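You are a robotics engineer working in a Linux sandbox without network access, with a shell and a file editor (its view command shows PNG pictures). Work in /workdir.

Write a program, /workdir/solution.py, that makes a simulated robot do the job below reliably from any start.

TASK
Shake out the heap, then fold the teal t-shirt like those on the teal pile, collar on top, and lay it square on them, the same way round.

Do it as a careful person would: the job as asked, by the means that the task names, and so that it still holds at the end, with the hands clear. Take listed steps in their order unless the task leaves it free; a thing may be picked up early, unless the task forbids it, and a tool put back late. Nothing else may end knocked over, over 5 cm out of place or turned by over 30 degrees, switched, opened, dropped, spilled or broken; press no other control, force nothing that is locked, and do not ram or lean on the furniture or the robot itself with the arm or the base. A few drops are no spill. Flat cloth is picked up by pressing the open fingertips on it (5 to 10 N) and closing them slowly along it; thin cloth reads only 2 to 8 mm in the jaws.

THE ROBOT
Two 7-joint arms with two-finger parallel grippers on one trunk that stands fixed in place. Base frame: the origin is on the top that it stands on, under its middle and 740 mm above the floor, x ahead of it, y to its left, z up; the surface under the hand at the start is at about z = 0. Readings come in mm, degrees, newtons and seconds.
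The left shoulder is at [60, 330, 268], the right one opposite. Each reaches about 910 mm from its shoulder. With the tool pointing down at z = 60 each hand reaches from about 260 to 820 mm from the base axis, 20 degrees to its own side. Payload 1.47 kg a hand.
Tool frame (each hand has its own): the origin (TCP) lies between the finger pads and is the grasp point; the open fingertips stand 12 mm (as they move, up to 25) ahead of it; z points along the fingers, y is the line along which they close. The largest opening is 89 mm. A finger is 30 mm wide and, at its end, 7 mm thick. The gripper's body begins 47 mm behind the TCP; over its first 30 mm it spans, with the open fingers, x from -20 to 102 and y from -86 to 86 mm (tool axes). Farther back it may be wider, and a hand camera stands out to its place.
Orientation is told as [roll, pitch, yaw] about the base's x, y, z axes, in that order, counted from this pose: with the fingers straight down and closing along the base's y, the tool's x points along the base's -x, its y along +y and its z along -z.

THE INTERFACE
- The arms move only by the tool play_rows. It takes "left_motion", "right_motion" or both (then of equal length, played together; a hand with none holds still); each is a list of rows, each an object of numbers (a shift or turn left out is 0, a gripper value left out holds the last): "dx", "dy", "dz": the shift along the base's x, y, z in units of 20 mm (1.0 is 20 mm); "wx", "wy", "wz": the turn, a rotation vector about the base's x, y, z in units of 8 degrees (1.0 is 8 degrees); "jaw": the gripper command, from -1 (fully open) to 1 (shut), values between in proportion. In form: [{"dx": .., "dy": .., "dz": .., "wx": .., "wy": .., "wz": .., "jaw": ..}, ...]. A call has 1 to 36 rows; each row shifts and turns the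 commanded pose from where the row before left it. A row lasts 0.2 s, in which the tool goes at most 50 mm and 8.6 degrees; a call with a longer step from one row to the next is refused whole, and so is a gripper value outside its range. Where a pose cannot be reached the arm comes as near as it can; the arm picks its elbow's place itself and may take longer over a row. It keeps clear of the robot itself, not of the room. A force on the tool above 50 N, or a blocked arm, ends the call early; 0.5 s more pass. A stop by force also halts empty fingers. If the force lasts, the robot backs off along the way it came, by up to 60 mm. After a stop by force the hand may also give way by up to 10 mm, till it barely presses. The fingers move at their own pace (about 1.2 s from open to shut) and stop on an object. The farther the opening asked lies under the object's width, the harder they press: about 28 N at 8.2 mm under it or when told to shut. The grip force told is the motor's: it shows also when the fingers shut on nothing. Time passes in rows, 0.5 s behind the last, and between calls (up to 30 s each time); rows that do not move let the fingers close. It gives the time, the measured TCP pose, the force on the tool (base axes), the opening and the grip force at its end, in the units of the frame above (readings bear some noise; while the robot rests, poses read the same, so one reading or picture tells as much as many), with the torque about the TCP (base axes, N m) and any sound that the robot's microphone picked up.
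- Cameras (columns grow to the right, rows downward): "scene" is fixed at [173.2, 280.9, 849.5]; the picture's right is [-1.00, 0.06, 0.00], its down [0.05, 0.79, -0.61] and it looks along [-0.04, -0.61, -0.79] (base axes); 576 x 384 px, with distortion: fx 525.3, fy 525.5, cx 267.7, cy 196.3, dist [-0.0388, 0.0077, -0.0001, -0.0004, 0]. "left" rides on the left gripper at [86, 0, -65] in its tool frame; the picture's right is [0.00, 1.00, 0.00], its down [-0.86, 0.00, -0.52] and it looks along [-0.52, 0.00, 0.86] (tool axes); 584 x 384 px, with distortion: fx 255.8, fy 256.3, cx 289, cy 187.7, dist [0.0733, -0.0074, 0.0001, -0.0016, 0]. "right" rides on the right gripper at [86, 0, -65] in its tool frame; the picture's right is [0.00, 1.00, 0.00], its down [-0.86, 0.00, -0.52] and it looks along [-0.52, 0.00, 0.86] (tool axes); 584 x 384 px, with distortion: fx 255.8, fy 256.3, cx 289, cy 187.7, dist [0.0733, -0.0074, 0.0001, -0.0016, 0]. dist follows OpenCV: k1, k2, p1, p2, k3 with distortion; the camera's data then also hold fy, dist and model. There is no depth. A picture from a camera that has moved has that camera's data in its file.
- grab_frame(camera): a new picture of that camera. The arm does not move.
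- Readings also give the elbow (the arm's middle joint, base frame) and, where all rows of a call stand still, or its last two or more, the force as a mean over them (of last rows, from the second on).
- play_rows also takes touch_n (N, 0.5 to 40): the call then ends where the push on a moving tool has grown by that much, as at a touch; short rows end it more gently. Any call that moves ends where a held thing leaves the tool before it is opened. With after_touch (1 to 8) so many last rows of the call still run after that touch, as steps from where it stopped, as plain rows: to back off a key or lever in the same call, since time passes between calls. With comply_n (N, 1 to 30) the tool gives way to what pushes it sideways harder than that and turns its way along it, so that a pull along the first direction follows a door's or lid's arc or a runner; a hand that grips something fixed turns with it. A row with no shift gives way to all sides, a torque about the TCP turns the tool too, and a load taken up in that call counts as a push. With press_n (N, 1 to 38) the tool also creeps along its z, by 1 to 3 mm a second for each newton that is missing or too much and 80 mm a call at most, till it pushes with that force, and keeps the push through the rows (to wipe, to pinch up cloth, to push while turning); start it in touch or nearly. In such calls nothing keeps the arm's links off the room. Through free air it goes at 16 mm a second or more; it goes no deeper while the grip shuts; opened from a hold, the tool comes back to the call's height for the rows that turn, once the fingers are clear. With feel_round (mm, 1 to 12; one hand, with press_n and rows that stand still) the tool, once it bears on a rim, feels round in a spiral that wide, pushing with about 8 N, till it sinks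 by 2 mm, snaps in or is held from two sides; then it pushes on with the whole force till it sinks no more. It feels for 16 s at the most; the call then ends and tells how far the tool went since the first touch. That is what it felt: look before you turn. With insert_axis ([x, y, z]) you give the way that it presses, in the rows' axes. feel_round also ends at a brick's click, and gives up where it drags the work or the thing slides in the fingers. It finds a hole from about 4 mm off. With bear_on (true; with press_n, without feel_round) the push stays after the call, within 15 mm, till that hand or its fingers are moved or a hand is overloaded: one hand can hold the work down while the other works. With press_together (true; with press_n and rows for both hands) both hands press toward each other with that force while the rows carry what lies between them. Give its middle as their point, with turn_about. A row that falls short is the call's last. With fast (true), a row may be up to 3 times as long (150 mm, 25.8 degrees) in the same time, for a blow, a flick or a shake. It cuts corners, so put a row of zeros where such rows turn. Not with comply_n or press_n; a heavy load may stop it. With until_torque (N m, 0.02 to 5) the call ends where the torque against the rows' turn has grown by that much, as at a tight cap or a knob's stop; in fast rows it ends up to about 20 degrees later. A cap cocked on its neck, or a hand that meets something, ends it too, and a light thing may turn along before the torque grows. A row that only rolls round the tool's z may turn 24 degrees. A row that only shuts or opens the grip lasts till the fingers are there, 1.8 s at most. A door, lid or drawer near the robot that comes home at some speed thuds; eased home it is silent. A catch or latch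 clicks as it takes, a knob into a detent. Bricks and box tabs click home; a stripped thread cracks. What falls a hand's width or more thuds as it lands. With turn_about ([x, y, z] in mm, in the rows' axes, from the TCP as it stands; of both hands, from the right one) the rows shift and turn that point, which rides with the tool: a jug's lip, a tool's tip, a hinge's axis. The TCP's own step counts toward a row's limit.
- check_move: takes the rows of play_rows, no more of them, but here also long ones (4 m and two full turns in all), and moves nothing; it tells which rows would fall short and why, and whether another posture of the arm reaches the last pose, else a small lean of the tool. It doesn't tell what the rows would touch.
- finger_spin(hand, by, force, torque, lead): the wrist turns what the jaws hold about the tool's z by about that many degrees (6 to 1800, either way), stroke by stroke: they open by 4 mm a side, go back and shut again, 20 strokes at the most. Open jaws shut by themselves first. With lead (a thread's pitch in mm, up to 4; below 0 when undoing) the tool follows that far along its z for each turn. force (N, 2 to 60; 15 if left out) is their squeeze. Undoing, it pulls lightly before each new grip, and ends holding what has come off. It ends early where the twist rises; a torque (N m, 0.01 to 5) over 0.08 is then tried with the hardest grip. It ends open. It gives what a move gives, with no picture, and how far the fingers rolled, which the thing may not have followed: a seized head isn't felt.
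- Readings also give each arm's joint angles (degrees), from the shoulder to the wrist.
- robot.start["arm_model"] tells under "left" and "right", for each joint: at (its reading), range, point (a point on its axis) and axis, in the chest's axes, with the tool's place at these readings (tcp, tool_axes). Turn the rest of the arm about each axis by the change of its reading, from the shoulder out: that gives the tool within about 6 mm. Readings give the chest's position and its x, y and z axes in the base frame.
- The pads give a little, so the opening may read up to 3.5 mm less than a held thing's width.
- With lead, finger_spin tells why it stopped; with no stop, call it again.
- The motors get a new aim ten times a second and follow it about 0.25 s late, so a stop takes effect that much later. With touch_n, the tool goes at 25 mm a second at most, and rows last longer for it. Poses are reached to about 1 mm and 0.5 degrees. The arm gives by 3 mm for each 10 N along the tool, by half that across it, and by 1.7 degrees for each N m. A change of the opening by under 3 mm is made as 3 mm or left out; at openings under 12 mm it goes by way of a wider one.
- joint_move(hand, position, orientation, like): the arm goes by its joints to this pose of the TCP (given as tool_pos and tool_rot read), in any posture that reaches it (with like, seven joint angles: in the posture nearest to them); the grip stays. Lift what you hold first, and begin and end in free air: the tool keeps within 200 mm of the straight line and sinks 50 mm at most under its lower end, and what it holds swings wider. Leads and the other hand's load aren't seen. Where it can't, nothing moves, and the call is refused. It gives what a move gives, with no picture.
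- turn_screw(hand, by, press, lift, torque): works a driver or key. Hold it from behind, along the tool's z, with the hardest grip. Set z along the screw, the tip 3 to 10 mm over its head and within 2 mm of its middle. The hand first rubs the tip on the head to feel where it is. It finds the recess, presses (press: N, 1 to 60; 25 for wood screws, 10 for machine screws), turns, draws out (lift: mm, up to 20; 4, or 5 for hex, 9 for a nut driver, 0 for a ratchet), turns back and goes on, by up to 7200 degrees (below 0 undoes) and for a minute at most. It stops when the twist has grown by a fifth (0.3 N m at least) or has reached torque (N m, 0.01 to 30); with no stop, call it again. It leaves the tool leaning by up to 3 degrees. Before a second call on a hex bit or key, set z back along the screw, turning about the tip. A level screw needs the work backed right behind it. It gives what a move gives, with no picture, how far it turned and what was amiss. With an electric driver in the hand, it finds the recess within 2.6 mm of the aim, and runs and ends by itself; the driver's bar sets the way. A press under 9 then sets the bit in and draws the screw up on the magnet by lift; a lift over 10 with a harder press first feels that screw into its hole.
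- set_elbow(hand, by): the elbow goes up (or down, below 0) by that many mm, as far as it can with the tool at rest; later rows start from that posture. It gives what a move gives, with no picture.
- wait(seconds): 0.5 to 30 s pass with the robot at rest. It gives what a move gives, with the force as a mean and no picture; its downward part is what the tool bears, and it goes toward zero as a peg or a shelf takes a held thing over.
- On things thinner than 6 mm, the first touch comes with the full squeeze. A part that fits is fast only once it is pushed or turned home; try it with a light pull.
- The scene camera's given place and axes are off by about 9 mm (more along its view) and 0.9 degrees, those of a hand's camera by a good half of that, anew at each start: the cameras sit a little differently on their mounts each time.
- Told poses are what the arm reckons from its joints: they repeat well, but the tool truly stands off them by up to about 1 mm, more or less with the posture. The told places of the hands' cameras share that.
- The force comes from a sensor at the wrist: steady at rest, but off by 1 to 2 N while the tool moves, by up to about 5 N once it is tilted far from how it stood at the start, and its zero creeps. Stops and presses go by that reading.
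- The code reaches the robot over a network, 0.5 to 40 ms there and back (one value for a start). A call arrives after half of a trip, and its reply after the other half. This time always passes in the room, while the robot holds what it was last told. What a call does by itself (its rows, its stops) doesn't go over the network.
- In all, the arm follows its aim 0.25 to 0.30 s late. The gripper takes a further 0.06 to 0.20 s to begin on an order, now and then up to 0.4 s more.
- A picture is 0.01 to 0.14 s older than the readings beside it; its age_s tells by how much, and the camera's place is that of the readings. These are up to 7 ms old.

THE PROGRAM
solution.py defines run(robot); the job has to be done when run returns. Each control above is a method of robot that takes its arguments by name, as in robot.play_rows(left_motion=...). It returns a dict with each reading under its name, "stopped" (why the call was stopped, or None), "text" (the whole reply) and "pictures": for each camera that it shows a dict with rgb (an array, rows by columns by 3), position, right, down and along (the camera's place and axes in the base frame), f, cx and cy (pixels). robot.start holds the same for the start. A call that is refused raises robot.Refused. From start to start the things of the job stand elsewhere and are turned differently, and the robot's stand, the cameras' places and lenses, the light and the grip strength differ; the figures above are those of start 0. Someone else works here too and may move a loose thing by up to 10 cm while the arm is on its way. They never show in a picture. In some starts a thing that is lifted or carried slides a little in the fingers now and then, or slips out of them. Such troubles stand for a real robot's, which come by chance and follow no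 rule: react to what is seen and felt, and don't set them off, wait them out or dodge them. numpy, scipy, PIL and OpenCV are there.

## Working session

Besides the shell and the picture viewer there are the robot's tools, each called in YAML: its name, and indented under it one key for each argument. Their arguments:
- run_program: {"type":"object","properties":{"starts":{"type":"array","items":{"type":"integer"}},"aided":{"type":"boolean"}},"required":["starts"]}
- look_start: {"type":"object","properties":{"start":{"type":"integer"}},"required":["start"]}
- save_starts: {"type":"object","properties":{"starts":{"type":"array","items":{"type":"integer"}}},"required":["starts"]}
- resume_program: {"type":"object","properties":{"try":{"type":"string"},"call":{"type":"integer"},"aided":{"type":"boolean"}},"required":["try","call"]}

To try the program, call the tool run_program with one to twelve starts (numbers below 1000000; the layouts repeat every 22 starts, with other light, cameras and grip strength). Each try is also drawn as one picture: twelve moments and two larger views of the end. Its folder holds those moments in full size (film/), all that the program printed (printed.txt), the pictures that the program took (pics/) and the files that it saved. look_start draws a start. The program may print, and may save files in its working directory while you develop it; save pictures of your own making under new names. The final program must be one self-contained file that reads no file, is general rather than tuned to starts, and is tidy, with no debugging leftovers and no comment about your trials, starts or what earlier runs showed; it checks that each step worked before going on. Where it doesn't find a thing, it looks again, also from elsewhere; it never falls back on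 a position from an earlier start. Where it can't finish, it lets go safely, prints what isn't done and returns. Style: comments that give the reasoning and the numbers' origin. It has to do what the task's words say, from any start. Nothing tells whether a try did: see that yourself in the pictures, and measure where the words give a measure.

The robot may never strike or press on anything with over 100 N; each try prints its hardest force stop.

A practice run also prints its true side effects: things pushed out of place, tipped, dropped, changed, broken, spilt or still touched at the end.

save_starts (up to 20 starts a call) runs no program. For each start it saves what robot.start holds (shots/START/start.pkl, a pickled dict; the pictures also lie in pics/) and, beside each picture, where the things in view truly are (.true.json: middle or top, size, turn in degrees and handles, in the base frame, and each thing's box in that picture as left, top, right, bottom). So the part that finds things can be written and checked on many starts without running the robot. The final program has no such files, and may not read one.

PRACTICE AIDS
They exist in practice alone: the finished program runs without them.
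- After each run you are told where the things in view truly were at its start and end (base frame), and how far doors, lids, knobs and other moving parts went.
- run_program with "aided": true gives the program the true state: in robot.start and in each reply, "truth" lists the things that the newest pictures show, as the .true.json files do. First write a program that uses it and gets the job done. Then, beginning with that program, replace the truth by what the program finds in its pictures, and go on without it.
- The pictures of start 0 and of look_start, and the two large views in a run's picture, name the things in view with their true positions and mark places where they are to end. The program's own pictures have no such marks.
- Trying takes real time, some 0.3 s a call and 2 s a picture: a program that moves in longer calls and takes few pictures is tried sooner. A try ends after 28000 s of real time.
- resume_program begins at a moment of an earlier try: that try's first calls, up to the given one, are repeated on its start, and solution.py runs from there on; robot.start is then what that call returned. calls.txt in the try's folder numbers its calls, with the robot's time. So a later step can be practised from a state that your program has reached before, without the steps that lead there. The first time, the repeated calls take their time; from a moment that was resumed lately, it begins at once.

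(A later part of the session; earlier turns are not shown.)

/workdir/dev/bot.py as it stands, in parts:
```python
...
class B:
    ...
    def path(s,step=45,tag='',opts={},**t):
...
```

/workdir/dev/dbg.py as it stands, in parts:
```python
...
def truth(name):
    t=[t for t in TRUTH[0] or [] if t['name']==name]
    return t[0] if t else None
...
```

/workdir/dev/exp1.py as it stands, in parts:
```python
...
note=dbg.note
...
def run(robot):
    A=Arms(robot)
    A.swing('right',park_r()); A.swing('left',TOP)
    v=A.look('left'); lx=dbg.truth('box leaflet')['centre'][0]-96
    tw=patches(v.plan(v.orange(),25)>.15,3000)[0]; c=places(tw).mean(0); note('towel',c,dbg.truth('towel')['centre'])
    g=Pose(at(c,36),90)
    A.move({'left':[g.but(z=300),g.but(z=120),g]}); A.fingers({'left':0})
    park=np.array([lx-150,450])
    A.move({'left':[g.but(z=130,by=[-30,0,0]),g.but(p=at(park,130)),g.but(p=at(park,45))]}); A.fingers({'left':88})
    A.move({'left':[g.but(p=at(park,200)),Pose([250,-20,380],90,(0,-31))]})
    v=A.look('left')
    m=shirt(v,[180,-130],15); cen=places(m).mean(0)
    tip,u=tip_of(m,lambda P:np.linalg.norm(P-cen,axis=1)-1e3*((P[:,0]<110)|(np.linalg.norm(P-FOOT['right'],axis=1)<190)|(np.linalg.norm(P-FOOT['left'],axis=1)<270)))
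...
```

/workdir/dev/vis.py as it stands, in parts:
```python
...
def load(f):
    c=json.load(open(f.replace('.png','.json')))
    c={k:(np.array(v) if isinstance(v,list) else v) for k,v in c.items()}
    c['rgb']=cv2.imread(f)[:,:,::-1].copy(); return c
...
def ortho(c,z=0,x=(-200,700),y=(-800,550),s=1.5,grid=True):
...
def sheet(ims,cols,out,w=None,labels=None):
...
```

View /workdir/pics/a.png

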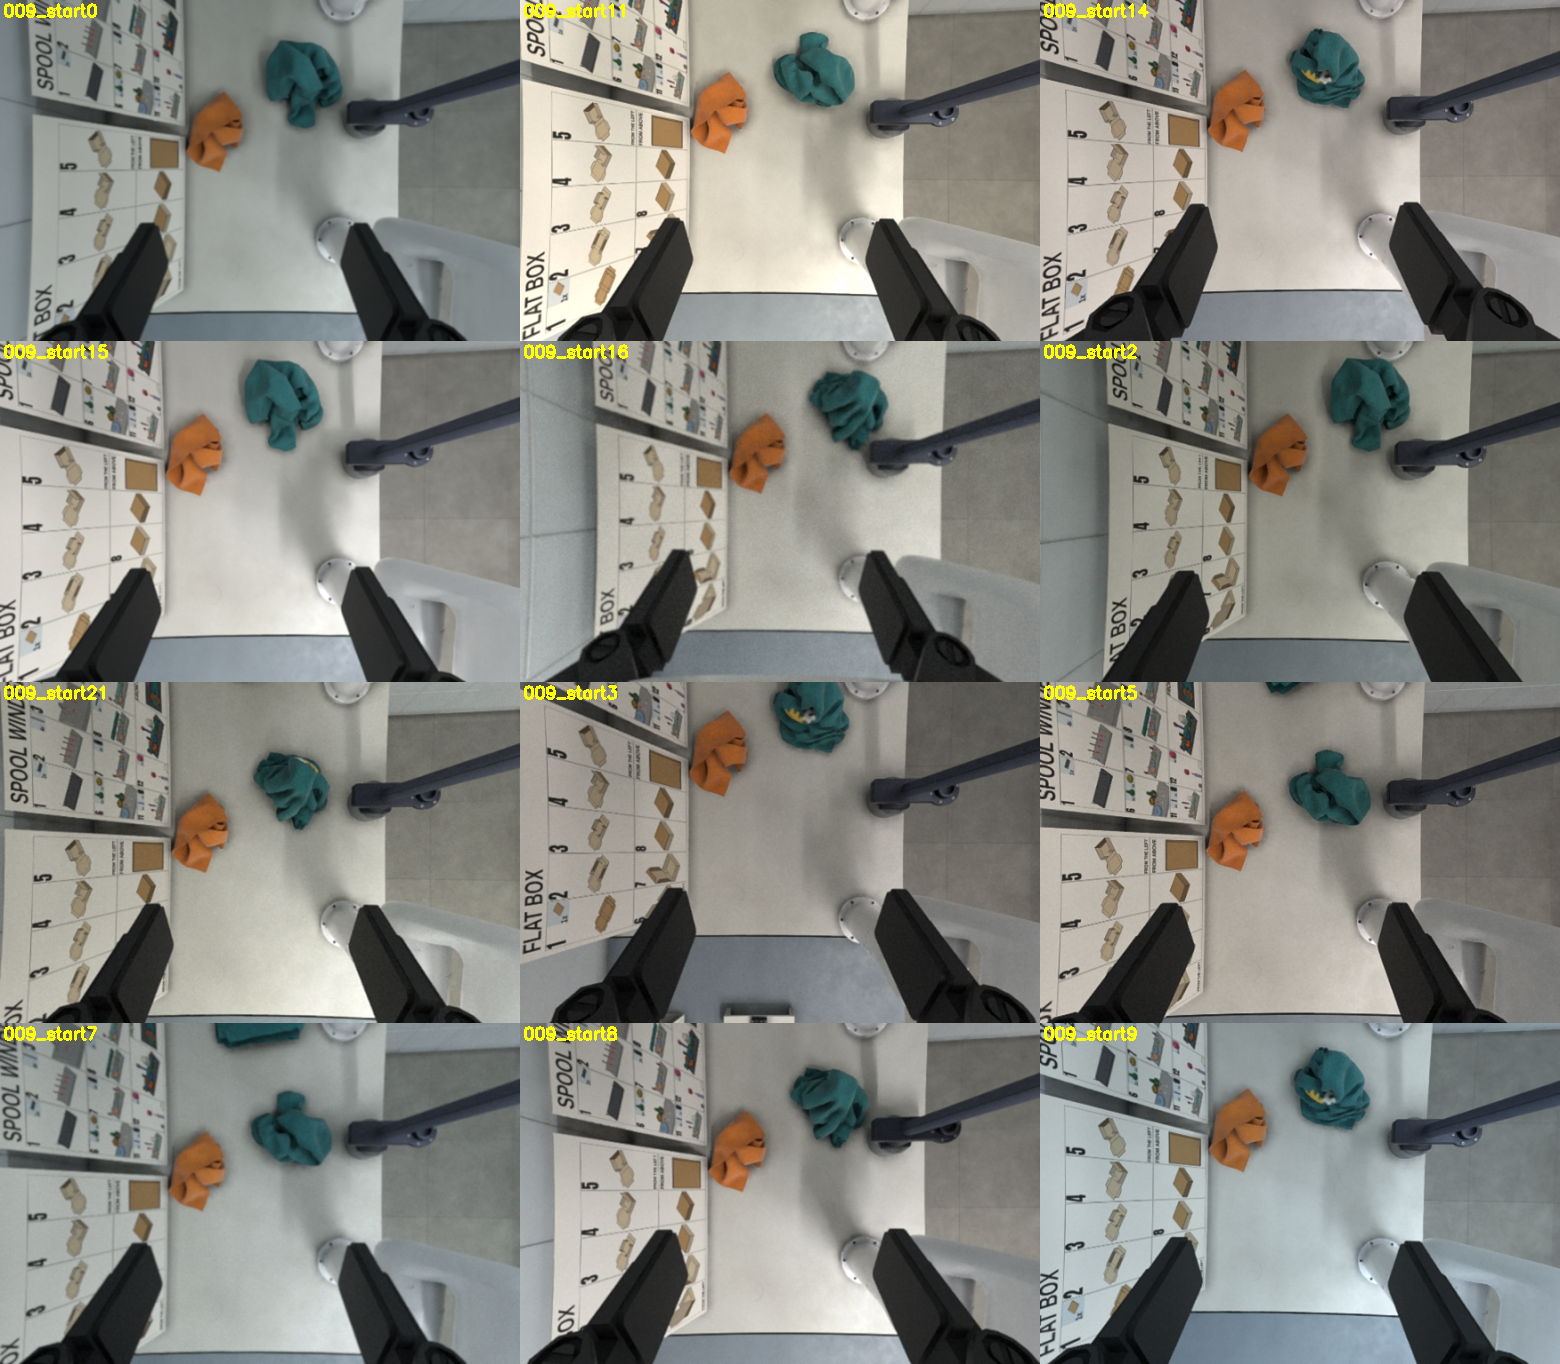

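```bash
cd /workdir; python3 - <<'E'
import pickle,json
r,t=pickle.load(open('runs/009_start0/v001.pkl','rb'))
for x in t: print(x)
import glob
for f in glob.glob('shots/0/pics/*true.json'):
    print(f)
    d=json.load(open(f))
    for x in (d if isinstance(d,list) else d.get('things',d)): print('  ',x)
E
cat runs/009_start0/printed.txt | tail -20
```

```text
{'name': 'teal t-shirt', 'centre': [170.0, -102.0, 35.0], 'corners': [[55.0, -73.0, 3.0], [221.0, -188.0, 61.0], [266.0, -105.0, 33.0], [151.0, 21.0, 5.0]], 'top_z': 103.0, 'own_corners': [[195.0, -163.0, 1.0], [147.0, -112.0, 1.0], [180.0, 5.0, 1.0], [209.0, -78.0, 1.0]], 'lies_open': 0.17, 'neck': [191.0, -87.0, 77.0]}
shots/0/pics/000_scene.true.json
   {'name': 'teal t-shirt', 'centre': [170.0, -102.0, 35.0], 'corners': [[55.0, -73.0, 3.0], [221.0, -188.0, 61.0], [266.0, -105.0, 33.0], [151.0, 21.0, 5.0]], 'top_z': 103.0, 'own_corners': [[195.0, -163.0, 1.0], [147.0, -112.0, 1.0], [180.0, 5.0, 1.0], [209.0, -78.0, 1.0]], 'lies_open': 0.17, 'neck': [191.0, -87.0, 77.0], 'box': [203, 269, 332, 403]}
   {'name': 'towel', 'centre': [387.0, 22.0, 27.0], 'corners': [[324.0, 0.0, 50.0], [377.0, -73.0, 27.0], [480.0, 91.0, 15.0], [393.0, 145.0, 1.0]], 'top_z': 67.0, 'own_corners': [[327.0, 22.0, 1.0], [389.0, -48.0, 19.0], [324.0, 0.0, 50.0], [393.0, 145.0, 1.0]], 'lies_open': 0.22}
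   {'name': 'winder leaflet', 'centre': [585.0, -193.0, 133.0], 'size': [420.0, 193.0, 265.0], 'yaw': -90.0, 'tilt': 0, 'foot_top_z': [0.0, 265.0], 'box': [-44, 105, 99, 405]}
   {'name': 'box leaflet', 'centre': [585.0, 257.0, 133.0], 'size': [420.0, 193.0, 265.0], 'yaw': -90.0, 'tilt': 0, 'foot_top_z': [0.0, 265.0]}
   {'name': 'folded teal t-shirt', 'centre': [84.0, -526.0, 31.0], 'size': [215.0, 244.0, 21.0], 'yaw': -84.0, 'tilt': 0, 'foot_top_z': [21.0, 41.0], 'box': [235, 107, 351, 180]}
   {'name': 'folded teal t-shirt', 'centre': [96.0, -517.0, 10.0], 'size': [215.0, 244.0, 21.0], 'yaw': -86.0, 'tilt': 0, 'foot_top_z': [-2.0, 22.0], 'box': [234, 126, 346, 188]}
shots/0/pics/000_right.true.json
   {'name': 'teal t-shirt', 'centre': [170.0, -102.0, 35.0], 'corners': [[55.0, -73.0, 3.0], [221.0, -188.0, 61.0], [266.0, -105.0, 33.0], [151.0, 21.0, 5.0]], 'top_z': 103.0, 'own_corners': [[195.0, -163.0, 1.0], [147.0, -112.0, 1.0], [180.0, 5.0, 1.0], [209.0, -78.0, 1.0]], 'lies_open': 0.17, 'neck': [191.0, -87.0, 77.0]}
   {'name': 'towel', 'centre': [387.0, 22.0, 27.0], 'corners': [[324.0, 0.0, 50.0], [377.0, -73.0, 27.0], [480.0, 91.0, 15.0], [393.0, 145.0, 1.0]], 'top_z': 67.0, 'own_corners': [[327.0, 22.0, 1.0], [389.0, -48.0, 19.0], [324.0, 0.0, 50.0], [393.0, 145.0, 1.0]], 'lies_open': 0.22}
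   {'name': 'winder leaflet', 'centre': [585.0, -193.0, 133.0], 'size': [420.0, 193.0, 265.0], 'yaw': -90.0, 'tilt': 0, 'foot_top_z': [0.0, 265.0], 'box': [317, 142, 609, 399]}
   {'name': 'box leaflet', 'centre': [585.0, 257.0, 133.0], 'size': [420.0, 193.0, 265.0], 'yaw': -90.0, 'tilt': 0, 'foot_top_z': [0.0, 265.0]}
   {'name': 'folded teal t-shirt', 'centre': [84.0, -526.0, 31.0], 'size': [215.0, 244.0, 21.0], 'yaw': -84.0, 'tilt': 0, 'foot_top_z': [21.0, 41.0]}
   {'name': 'folded teal t-shirt', 'centre': [96.0, -517.0, 10.0], 'size': [215.0, 244.0, 21.0], 'yaw': -86.0, 'tilt': 0, 'foot_top_z': [-2.0, 22.0]}
shots/0/pics/000_left.true.json
   {'name': 'teal t-shirt', 'centre': [170.0, -102.0, 35.0], 'corners': [[55.0, -73.0, 3.0], [221.0, -188.0, 61.0], [266.0, -105.0, 33.0], [151.0, 21.0, 5.0]], 'top_z': 103.0, 'own_corners': [[195.0, -163.0, 1.0], [147.0, -112.0, 1.0], [180.0, 5.0, 1.0], [209.0, -78.0, 1.0]], 'lies_open': 0.17, 'neck': [191.0, -87.0, 77.0]}
   {'name': 'towel', 'centre': [387.0, 22.0, 27.0], 'corners': [[324.0, 0.0, 50.0], [377.0, -73.0, 27.0], [480.0, 91.0, 15.0], [393.0, 145.0, 1.0]], 'top_z': 67.0, 'own_corners': [[327.0, 22.0, 1.0], [389.0, -48.0, 19.0], [324.0, 0.0, 50.0], [393.0, 145.0, 1.0]], 'lies_open': 0.22, 'box': [247, -13, 418, 119]}
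   {'name': 'winder leaflet', 'centre': [585.0, -193.0, 133.0], 'size': [420.0, 193.0, 265.0], 'yaw': -90.0, 'tilt': 0, 'foot_top_z': [0.0, 265.0], 'box': [-32, 116, 331, 371]}
   {'name': 'box leaflet', 'centre': [585.0, 257.0, 133.0], 'size': [420.0, 193.0, 265.0], 'yaw': -90.0, 'tilt': 0, 'foot_top_z': [0.0, 265.0], 'box': [325, 117, 607, 371]}
   {'name': 'folded teal t-shirt', 'centre': [84.0, -526.0, 31.0], 'size': [215.0, 244.0, 21.0], 'yaw': -84.0, 'tilt': 0, 'foot_top_z': [21.0, 41.0]}
   {'name': 'folded teal t-shirt', 'centre': [96.0, -517.0, 10.0], 'size': [215.0, 244.0, 21.0], 'yaw': -86.0, 'tilt': 0, 'foot_top_z': [-2.0, 22.0]}
Traceback (most recent call last):
  File "/workdir/dev/exp1.py", line 38, in run
    v=A.look('left'); lx=dbg.truth('box leaflet')['centre'][0]-96
                         ~~~~~~~~~~~~~~~~~~~~~~~~^^^^^^^^^^
TypeError: 'NoneType' object is not subscriptable
```

```bash
cd /workdir; python3 - <<'E'
s=open('dev/exp1.py').read()
s=s.replace("lx=dbg.truth('box leaflet')['centre'][0]-96","lx=[t for t in robot.start['truth'] if 'leaflet' in t['name']][0]['centre'][0]-96")
s=s.replace("note('towel',c,dbg.truth('towel')['centre'])","note('towel',c)")
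open('dev/exp1.py','w').write(s)
import json,glob
for n in (0,2,3,5,7,8,9,11,14,15,16,21):
    d=json.load(open(f'shots/{n}/pics/000_scene.true.json'))
    print(n,[x['name'][:6] for x in (d if isinstance(d,list) else d['things'])])
E
cat solution.py
```

```text
0 ['teal t', 'towel', 'winder', 'box le', 'folded', 'folded']
2 ['teal t', 'towel', 'winder', 'box le', 'folded', 'folded']
3 ['teal t', 'towel', 'folded', 'folded', 'box le', 'winder']
5 ['teal t', 'towel', 'winder', 'folded', 'folded', 'box le']
7 ['teal t', 'box le', 'towel', 'folded', 'winder', 'folded']
8 ['teal t', 'towel', 'winder', 'box le', 'folded', 'folded']
9 ['teal t', 'towel', 'folded', 'box le', 'winder', 'folded']
11 ['teal t', 'towel', 'folded', 'folded', 'winder', 'box le']
14 ['teal t', 'folded', 'towel', 'folded', 'winder']
15 ['teal t', 'towel', 'folded', 'folded', 'winder', 'box le']
16 ['teal t', 'towel', 'winder', 'box le', 'folded', 'folded']
21 ['teal t', 'towel', 'folded', 'folded', 'winder', 'box le']
import sys; sys.path.insert(0,'/workdir/dev')
from exp1 import run
```

run_program:
  starts: [0,2,3,5,9,16]
  aided: true

```text
start 0: the program ran to its end; ended at 126 s after 50 calls; force stops 0; side effects: bed towel was pushed out of place; picture: runs/010_start0/film.png
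truly, at the start (base frame, mm): teal t-shirt middle [170.0, -102.0, 35.0], its own corners (two of the hem, then the upper outer ends) [[195.0, -163.0, 1.0], [147.0, -112.0, 1.0], [180.0, 5.0, 1.0], [209.0, -78.0, 1.0]], the middle of its top edge [191.0, -87.0, 77.0], 17% lying open; towel middle [387.0, 22.0, 27.0], its own corners [[327.0, 22.0, 1.0], [389.0, -48.0, 19.0], [324.0, 0.0, 50.0], [393.0, 145.0, 1.0]], 22% lying open; winder leaflet middle [585.0, -193.0, 133.0], turned -90.0 degrees; box leaflet middle [585.0, 257.0, 133.0], turned -90.0 degrees; folded teal t-shirt middle [84.0, -526.0, 31.0], turned -84.0 degrees; folded teal t-shirt middle [96.0, -517.0, 10.0], turned -86.0 degrees
truly, at the end (base frame, mm): teal t-shirt middle [314.0, -38.0, 7.0], its own corners (two of the hem, then the upper outer ends) [[490.0, -159.0, 18.0], [518.0, 148.0, 50.0], [183.0, 145.0, 1.0], [222.0, -176.0, 1.0]], the middle of its top edge [104.0, -77.0, 2.0], 80% lying open

start 2: the program ran to its end; ended at 120 s after 50 calls; force stops 1, the hardest at 55 N; side effects: bed towel was pushed out of place; picture: runs/010_start2/film.png
truly, at the start (base frame, mm): teal t-shirt middle [120.0, -152.0, 35.0], its own corners (two of the hem, then the upper outer ends) [[145.0, -213.0, 1.0], [97.0, -162.0, 1.0], [130.0, -45.0, 1.0], [159.0, -128.0, 1.0]], the middle of its top edge [141.0, -137.0, 77.0], 17% lying open; towel middle [337.0, -28.0, 27.0], its own corners [[277.0, -28.0, 1.0], [339.0, -98.0, 19.0], [274.0, -50.0, 50.0], [343.0, 95.0, 1.0]], 22% lying open; winder leaflet middle [535.0, -243.0, 133.0], turned -90.0 degrees; box leaflet middle [535.0, 207.0, 133.0], turned -90.0 degrees; folded teal t-shirt middle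 [90.0, -528.0, 31.0], turned -88.0 degrees; folded teal t-shirt middle [99.0, -522.0, 10.0], turned -90.0 degrees
truly, at the end (base frame, mm): teal t-shirt middle [397.0, 58.0, 26.0], its own corners (two of the hem, then the upper outer ends) [[448.0, 1.0, 11.0], [461.0, 213.0, 28.0], [437.0, 198.0, 34.0], [204.0, -33.0, 1.0]], the middle of its top edge [445.0, -30.0, 50.0], 26% lying open; winder leaflet middle [535.0, -243.0, 133.0], turned -90.0 degrees

start 3: the program crashed; ended at 94 s after 37 calls; force stops 0; side effects: bed towel was pushed out of place; picture: runs/010_start3/film.png
truly, at the start (base frame, mm): teal t-shirt middle [210.0, -227.0, 36.0], its own corners (two of the hem, then the upper outer ends) [[137.0, -223.0, 3.0], [222.0, -206.0, 20.0], [226.0, -328.0, 1.0], [156.0, -150.0, 1.0]], the middle of its top edge [303.0, -275.0, 3.0], 17% lying open; towel middle [437.0, -129.0, 27.0], its own corners [[377.0, -128.0, 1.0], [439.0, -198.0, 19.0], [374.0, -150.0, 50.0], [443.0, -5.0, 1.0]], 22% lying open; folded teal t-shirt middle [172.0, -565.0, 31.0], turned -66.0 degrees; folded teal t-shirt middle [180.0, -557.0, 10.0], turned -68.0 degrees; box leaflet middle [635.0, 107.0, 133.0], turned -90.0 degrees; winder leaflet middle [635.0, -343.0, 133.0], turned -90.0 degrees
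truly, at the end (base frame, mm): teal t-shirt middle [242.0, 1.0, 6.0], its own corners (two of the hem, then the upper outer ends) [[333.0, -46.0, 1.0], [130.0, -275.0, 10.0], [464.0, -119.0, 6.0], [117.0, 278.0, 9.0]], the middle of its top edge [368.0, 147.0, 2.0], 68% lying open; folded teal t-shirt middle [180.0, -557.0, 10.0], turned -68.0 degrees; towel middle [391.0, 446.0, 21.0], its own corners [[363.0, 497.0, 1.0], [370.0, 352.0, 7.0], [339.0, 426.0, 26.0], [418.0, 565.0, 1.0]], 19% lying open; folded teal t-shirt middle [172.0, -565.0, 31.0], turned -66.0 degrees
/workdir/dev/exp1.py:75: RuntimeWarning: Mean of empty slice.
  u=unit(p[:2]-Q[np.linalg.norm(Q-p[:2],axis=1)<50].mean(0)); G[h]=grasp_pose(h,p[:2]-22*u,u)
  ret = um.true_divide(
Traceback (most recent call last):
  File "/workdir/dev/exp1.py", line 75, in run
    u=unit(p[:2]-Q[np.linalg.norm(Q-p[:2],axis=1)<50].mean(0)); G[h]=grasp_pose(h,p[:2]-22*u,u)
                                                                     ~~~~~~~~~~^^^^^^^^^^^^^^^^
  File "/workdir/dev/exp1.py", line 10, in grasp_pose
    yaw=min(ys,key=lambda y:abs(y-(want if want is not None else 90*SIDE[h])))
ValueError: min() iterable argument is empty

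start 5: the program ran to its end; ended at 114 s after 50 calls; force stops 0; side effects: bed towel was pushed out of place; picture: runs/010_start5/film.png
truly, at the start (base frame, mm): teal t-shirt middle [192.0, -15.0, 35.0], its own corners (two of the hem, then the upper outer ends) [[167.0, 45.0, 1.0], [215.0, -6.0, 1.0], [182.0, -123.0, 1.0], [153.0, -39.0, 1.0]], the middle of its top edge [171.0, -31.0, 77.0], 17% lying open; towel middle [437.0, 72.0, 27.0], its own corners [[377.0, 72.0, 1.0], [439.0, 2.0, 19.0], [374.0, 50.0, 50.0], [443.0, 195.0, 1.0]], 22% lying open; winder leaflet middle [635.0, -143.0, 133.0], turned -90.0 degrees; folded teal t-shirt middle [280.0, -420.0, 31.0], turned -66.0 degrees; folded teal t-shirt middle [288.0, -411.0, 10.0], turned -68.0 degrees; box leaflet middle [635.0, 307.0, 133.0], turned -90.0 degrees
truly, at the end (base frame, mm): teal t-shirt middle [355.0, 35.0, 7.0], its own corners (two of the hem, then the upper outer ends) [[562.0, 98.0, 26.0], [567.0, -122.0, 30.0], [231.0, -204.0, 5.0], [301.0, 182.0, 1.0]], the middle of its top edge [137.0, 52.0, 2.0], 78% lying open; folded teal t-shirt middle [280.0, -420.0, 31.0], turned -66.0 degrees; folded teal t-shirt middle [288.0, -411.0, 10.0], turned -68.0 degrees

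start 9: the program ran to its end; ended at 123 s after 50 calls; force stops 0; side effects: bed towel was pushed out of place; picture: runs/010_start9/film.png
truly, at the start (base frame, mm): teal t-shirt middle [210.0, -127.0, 36.0], its own corners (two of the hem, then the upper outer ends) [[137.0, -123.0, 3.0], [222.0, -106.0, 20.0], [226.0, -228.0, 1.0], [156.0, -50.0, 1.0]], the middle of its top edge [303.0, -175.0, 3.0], 17% lying open; towel middle [437.0, -28.0, 27.0], its own corners [[377.0, -28.0, 1.0], [439.0, -98.0, 19.0], [374.0, -50.0, 50.0], [443.0, 95.0, 1.0]], 22% lying open; folded teal t-shirt middle [266.0, -506.0, 31.0], turned -98.0 degrees; box leaflet middle [635.0, 207.0, 133.0], turned -90.0 degrees; winder leaflet middle [635.0, -243.0, 133.0], turned -90.0 degrees; folded teal t-shirt middle [275.0, -510.0, 10.0], turned -100.0 degrees
truly, at the end (base frame, mm): teal t-shirt middle [360.0, 36.0, 10.0], its own corners (two of the hem, then the upper outer ends) [[555.0, 103.0, 11.0], [551.0, -126.0, 17.0], [237.0, -26.0, 32.0], [261.0, 170.0, 1.0]], the middle of its top edge [144.0, 11.0, 2.0], 59% lying open; folded teal t-shirt middle [266.0, -506.0, 31.0], turned -98.0 degrees; folded teal t-shirt middle [275.0, -510.0, 10.0], turned -100.0 degrees

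start 16: the program ran to its end; ended at 88 s after 37 calls; force stops 0; side effects: bed towel was pushed out of place; picture: runs/010_start16/film.png
truly, at the start (base frame, mm): teal t-shirt middle [102.0, -141.0, 36.0], its own corners (two of the hem, then the upper outer ends) [[177.0, -145.0, 2.0], [90.0, -162.0, 20.0], [86.0, -40.0, 1.0], [156.0, -218.0, 1.0]], the middle of its top edge [9.0, -93.0, 3.0], 17% lying open; towel middle [337.0, -28.0, 27.0], its own corners [[277.0, -28.0, 1.0], [339.0, -98.0, 19.0], [274.0, -50.0, 50.0], [343.0, 95.0, 1.0]], 22% lying open; winder leaflet middle [535.0, -243.0, 133.0], turned -90.0 degrees; box leaflet middle [535.0, 207.0, 133.0], turned -90.0 degrees; folded teal t-shirt middle [131.0, -534.0, 31.0], turned -85.0 degrees; folded teal t-shirt middle [144.0, -526.0, 10.0], turned -87.0 degrees
truly, at the end (base frame, mm): teal t-shirt middle [201.0, -8.0, 13.0], its own corners (two of the hem, then the upper outer ends) [[156.0, 189.0, 6.0], [250.0, 192.0, 2.0], [273.0, -176.0, 1.0], [347.0, -23.0, 1.0]], the middle of its top edge [155.0, -187.0, 14.0], 42% lying open; winder leaflet middle [535.0, -243.0, 133.0], turned -90.0 degrees; folded teal t-shirt middle [131.0, -534.0, 31.0], turned -85.0 degrees
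```

```bash
cd /workdir; cat > dev/sheetv.py <<'E'
import sys,glob,pickle,cv2,numpy as np
sys.path.insert(0,'/workdir/dev')
import vis
# usage: sheetv.py runprefix  list-of-v-numbers(comma) [cols] [w]
runs=sorted(glob.glob(f'/workdir/runs/{sys.argv[1]}*'))
ims=[];lab=[]
for r in runs:
    fs=sorted(glob.glob(r+'/v*.pkl'))
    if sys.argv[2]=='all': sel=fs
    else:
        sel=[]
        for k in sys.argv[2].split(','):
            k=int(k)
            try: sel.append(fs[k-1 if k>0 else k])
            except IndexError: sel.append(None)
    for f in sel:
        if f is None: ims.append(np.zeros((384,584,3),np.uint8)); lab.append(''); continue
        ims.append(pickle.load(open(f,'rb'))[0]['rgb'][:,:,::-1].copy()); lab.append(r.split('start')[-1]+':'+f[-7:-4])
cols=int(sys.argv[3]) if len(sys.argv)>3 else 4
vis.sheet(ims,cols,'/workdir/pics/a.png',w=int(sys.argv[4]) if len(sys.argv)>4 else min(584,1800//cols),labels=lab)
E
python3 dev/sheetv.py 010 5,6,7,8 4
```

```text
(no output)
```

View /workdir/pics/a.png

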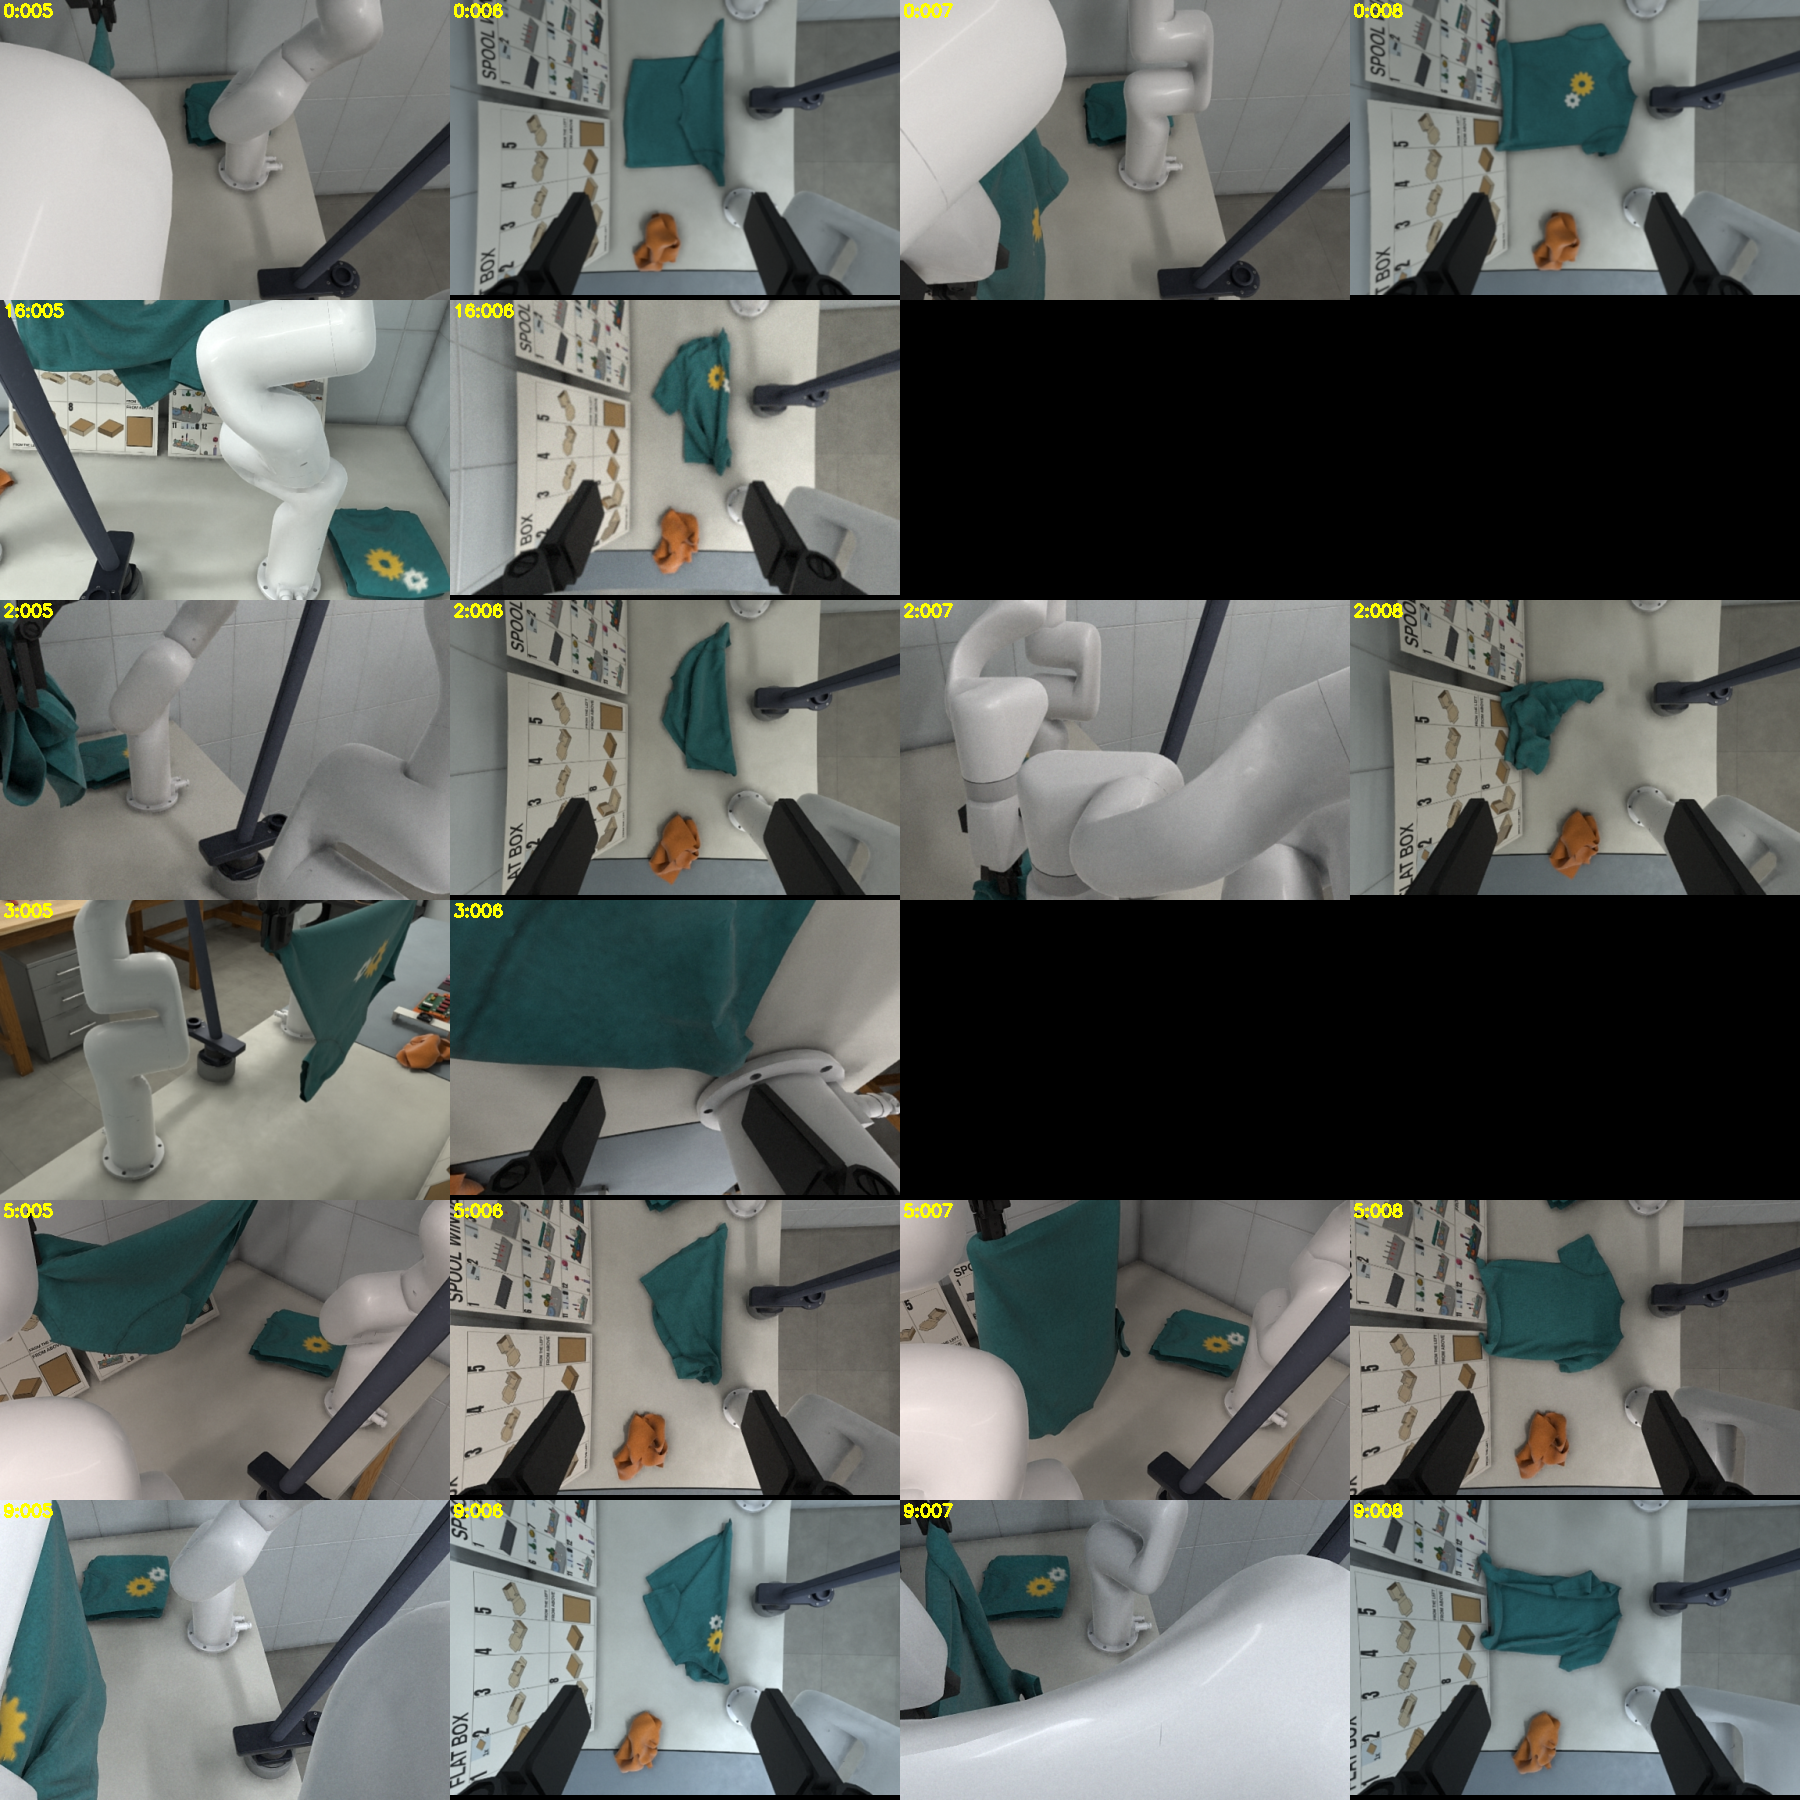

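```bash
cd /workdir; cat > dev/orth.py <<'E'
import sys,glob,pickle,cv2,numpy as np
sys.path.insert(0,'/workdir/dev')
import vis
# usage: orth.py run:start:v ... [-s scale] 
args=sys.argv[1:]; s=1.0; cols=3; X=(0,620); Y=(-330,330); z=3
def opt(k):
    if k in args:
        i=args.index(k); v=args[i+1]; del args[i:i+2]; return v
s=float(opt('-s') or 1); cols=int(opt('-c') or 3); z=float(opt('-z') or 3); grid=not opt('-n')
x=opt('-x'); X=tuple(map(float,x.split(','))) if x else X
y=opt('-y'); Y=tuple(map(float,y.split(','))) if y else Y
ims=[];lab=[]
for a in args:
    r,sts,vs=a.split(':')
    for st in (sts.split(',') if sts!='*' else sorted([d.split('start')[-1] for d in glob.glob(f'/workdir/runs/{r}_start*')],key=lambda t:int(t.split('_')[0]))):
      for v in vs.split(','):
        fs=sorted(glob.glob(f'/workdir/runs/{r}_start{st}/v*.pkl')); v=int(v)
        try: f=fs[v-1 if v>0 else v]
        except IndexError: continue
        c,t=pickle.load(open(f,'rb'))
        im=vis.ortho(c,z,X,Y,s,grid)
        im=np.clip(255*(im/max(60,np.percentile(im,85)*1.1))**.8,0,255).astype(np.uint8)
        for q in t or []:
            if q['name']=='teal t-shirt':
                for k,p in enumerate(q['own_corners']+[q['neck']]):
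                    cv2.circle(im,(int((Y[1]-p[1])/s),int((X[1]-p[0])/s)),4,[(0,0,255),(0,0,255),(255,0,255),(255,0,255),(0,255,255)][k],1)
        ims.append(im); lab.append(f'{r}:{st}:{f[-7:-4]}')
vis.sheet(ims,cols,'/workdir/pics/a.png',labels=lab)
E
python3 dev/orth.py 010:0:6,8 010:5:6,8 010:9:6,8 -c 3 -s 1.05; grep -v '^    ' runs/010_start0/log.txt
```

```text
[3|6.0] swing [ -31.  -30.   -0.  117.   18.  103. -118.]
[5|8.1] swing [  5. -36.  -0. 103.  32. 107. -73.]
look 1 [[195.0, -163.0, 1.0], [147.0, -112.0, 1.0], [180.0, 5.0, 1.0], [209.0, -78.0, 1.0]] neck [191.0, -87.0, 77.0] 0.17
# towel [404.1  40.3]
[8|11.4] play 13 {}
[19|15.0] play 1 {}
[34|18.7] play 15 {}
[39|20.7] play 1 {}
[43|24.5] play 16 {}
look 2 [[195.0, -163.0, 1.0], [147.0, -112.0, 1.0], [180.0, 5.0, 1.0], [209.0, -78.0, 1.0]] neck [191.0, -87.0, 77.0] 0.17
[49|28.1] play 14 {}
[53|28.9] play 1 {}
[75|32.1] play 4 {'press_n': 5}
[108|36.2] play 17 {}
[121|38.2] play 7 {'fast': True}
[156|43.6] play 20 {}
look 3 [[312.0, -64.0, 2.0], [332.0, 36.0, 34.0], [305.0, 272.0, 144.0], [254.0, -100.0, 13.0]] neck [353.0, 105.0, 19.0] 0.25
# tip [234. -96.] [-0.5 -0.9] 417.9
[180|47.0] play 13 {}
[184|47.7] play 1 {}
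[227|53.9] play 4 {'press_n': 5}
[243|56.3] play 2 {}
[248|57.2] play 2 {}
[275|61.0] play 16 {}
[289|63.0] play 7 {'fast': True}
[322|67.6] play 20 {}
look 4 [[309.0, -42.0, 1.0], [297.0, 72.0, 1.0], [278.0, 104.0, 1.0], [301.0, -289.0, 145.0]] neck [322.0, -98.0, 6.0] 0.31
# tip [300. 124.] [0.3 1. ] 438.3
[344|71.0] play 13 {}
[349|71.7] play 1 {}
[371|75.3] play 4 {'press_n': 5}
[398|78.5] play 12 {}
[421|81.9] play 22 {'touch_n': 1.5}
  !!  ["stopped in row 14 (left hand): the force on the tool changed by as much as was asked; the commanded pose now lies on the row's line, as far along as the tool got"]
[426|82.7] play 1 {}
[439|84.7] play 7 {'fast': True}
look 5 [[286.0, -128.0, 166.0], [292.0, 200.0, 199.0], [300.0, 235.0, 495.0], [300.0, -257.0, 499.0]] neck [327.0, 4.0, 401.0] 0.13
[485|91.4] play 21 {}
[494|93.0] play 1 {}
[501|96.2] play 13 {}
look 6 [[375.0, -125.0, 2.0], [438.0, 200.0, 9.0], [138.0, 241.0, 2.0], [141.0, -261.0, 11.0]] neck [251.0, 0.0, 7.0] 0.65
[506|100.3] play 17 {}
[510|101.1] play 1 {}
[540|107.3] play 4 {'press_n': 5}
[561|110.5] play 13 {}
[573|112.6] play 22 {'touch_n': 1.5}
  !!  ["stopped in row 8 (left hand): the force on the tool changed by as much as was asked; the commanded pose now lies on the row's line, as far along as the tool got"]
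[576|113.4] play 1 {}
[587|115.4] play 7 {'fast': True}
look 7 [[298.0, -155.0, 496.0], [299.0, 151.0, 514.0], [312.0, 143.0, 127.0], [309.0, -186.0, 176.0]] neck [321.0, -77.0, 83.0] 0.12
[618|121.2] play 26 {}
[625|122.8] play 1 {}
[627|126.0] play 12 {}
look 8 [[490.0, -159.0, 18.0], [518.0, 148.0, 50.0], [183.0, 145.0, 1.0], [222.0, -176.0, 1.0]] neck [104.0, -77.0, 2.0] 0.8
look 9 [[490.0, -159.0, 18.0], [518.0, 148.0, 50.0], [183.0, 145.0, 1.0], [222.0, -176.0, 1.0]] neck [104.0, -77.0, 2.0] 0.8
```

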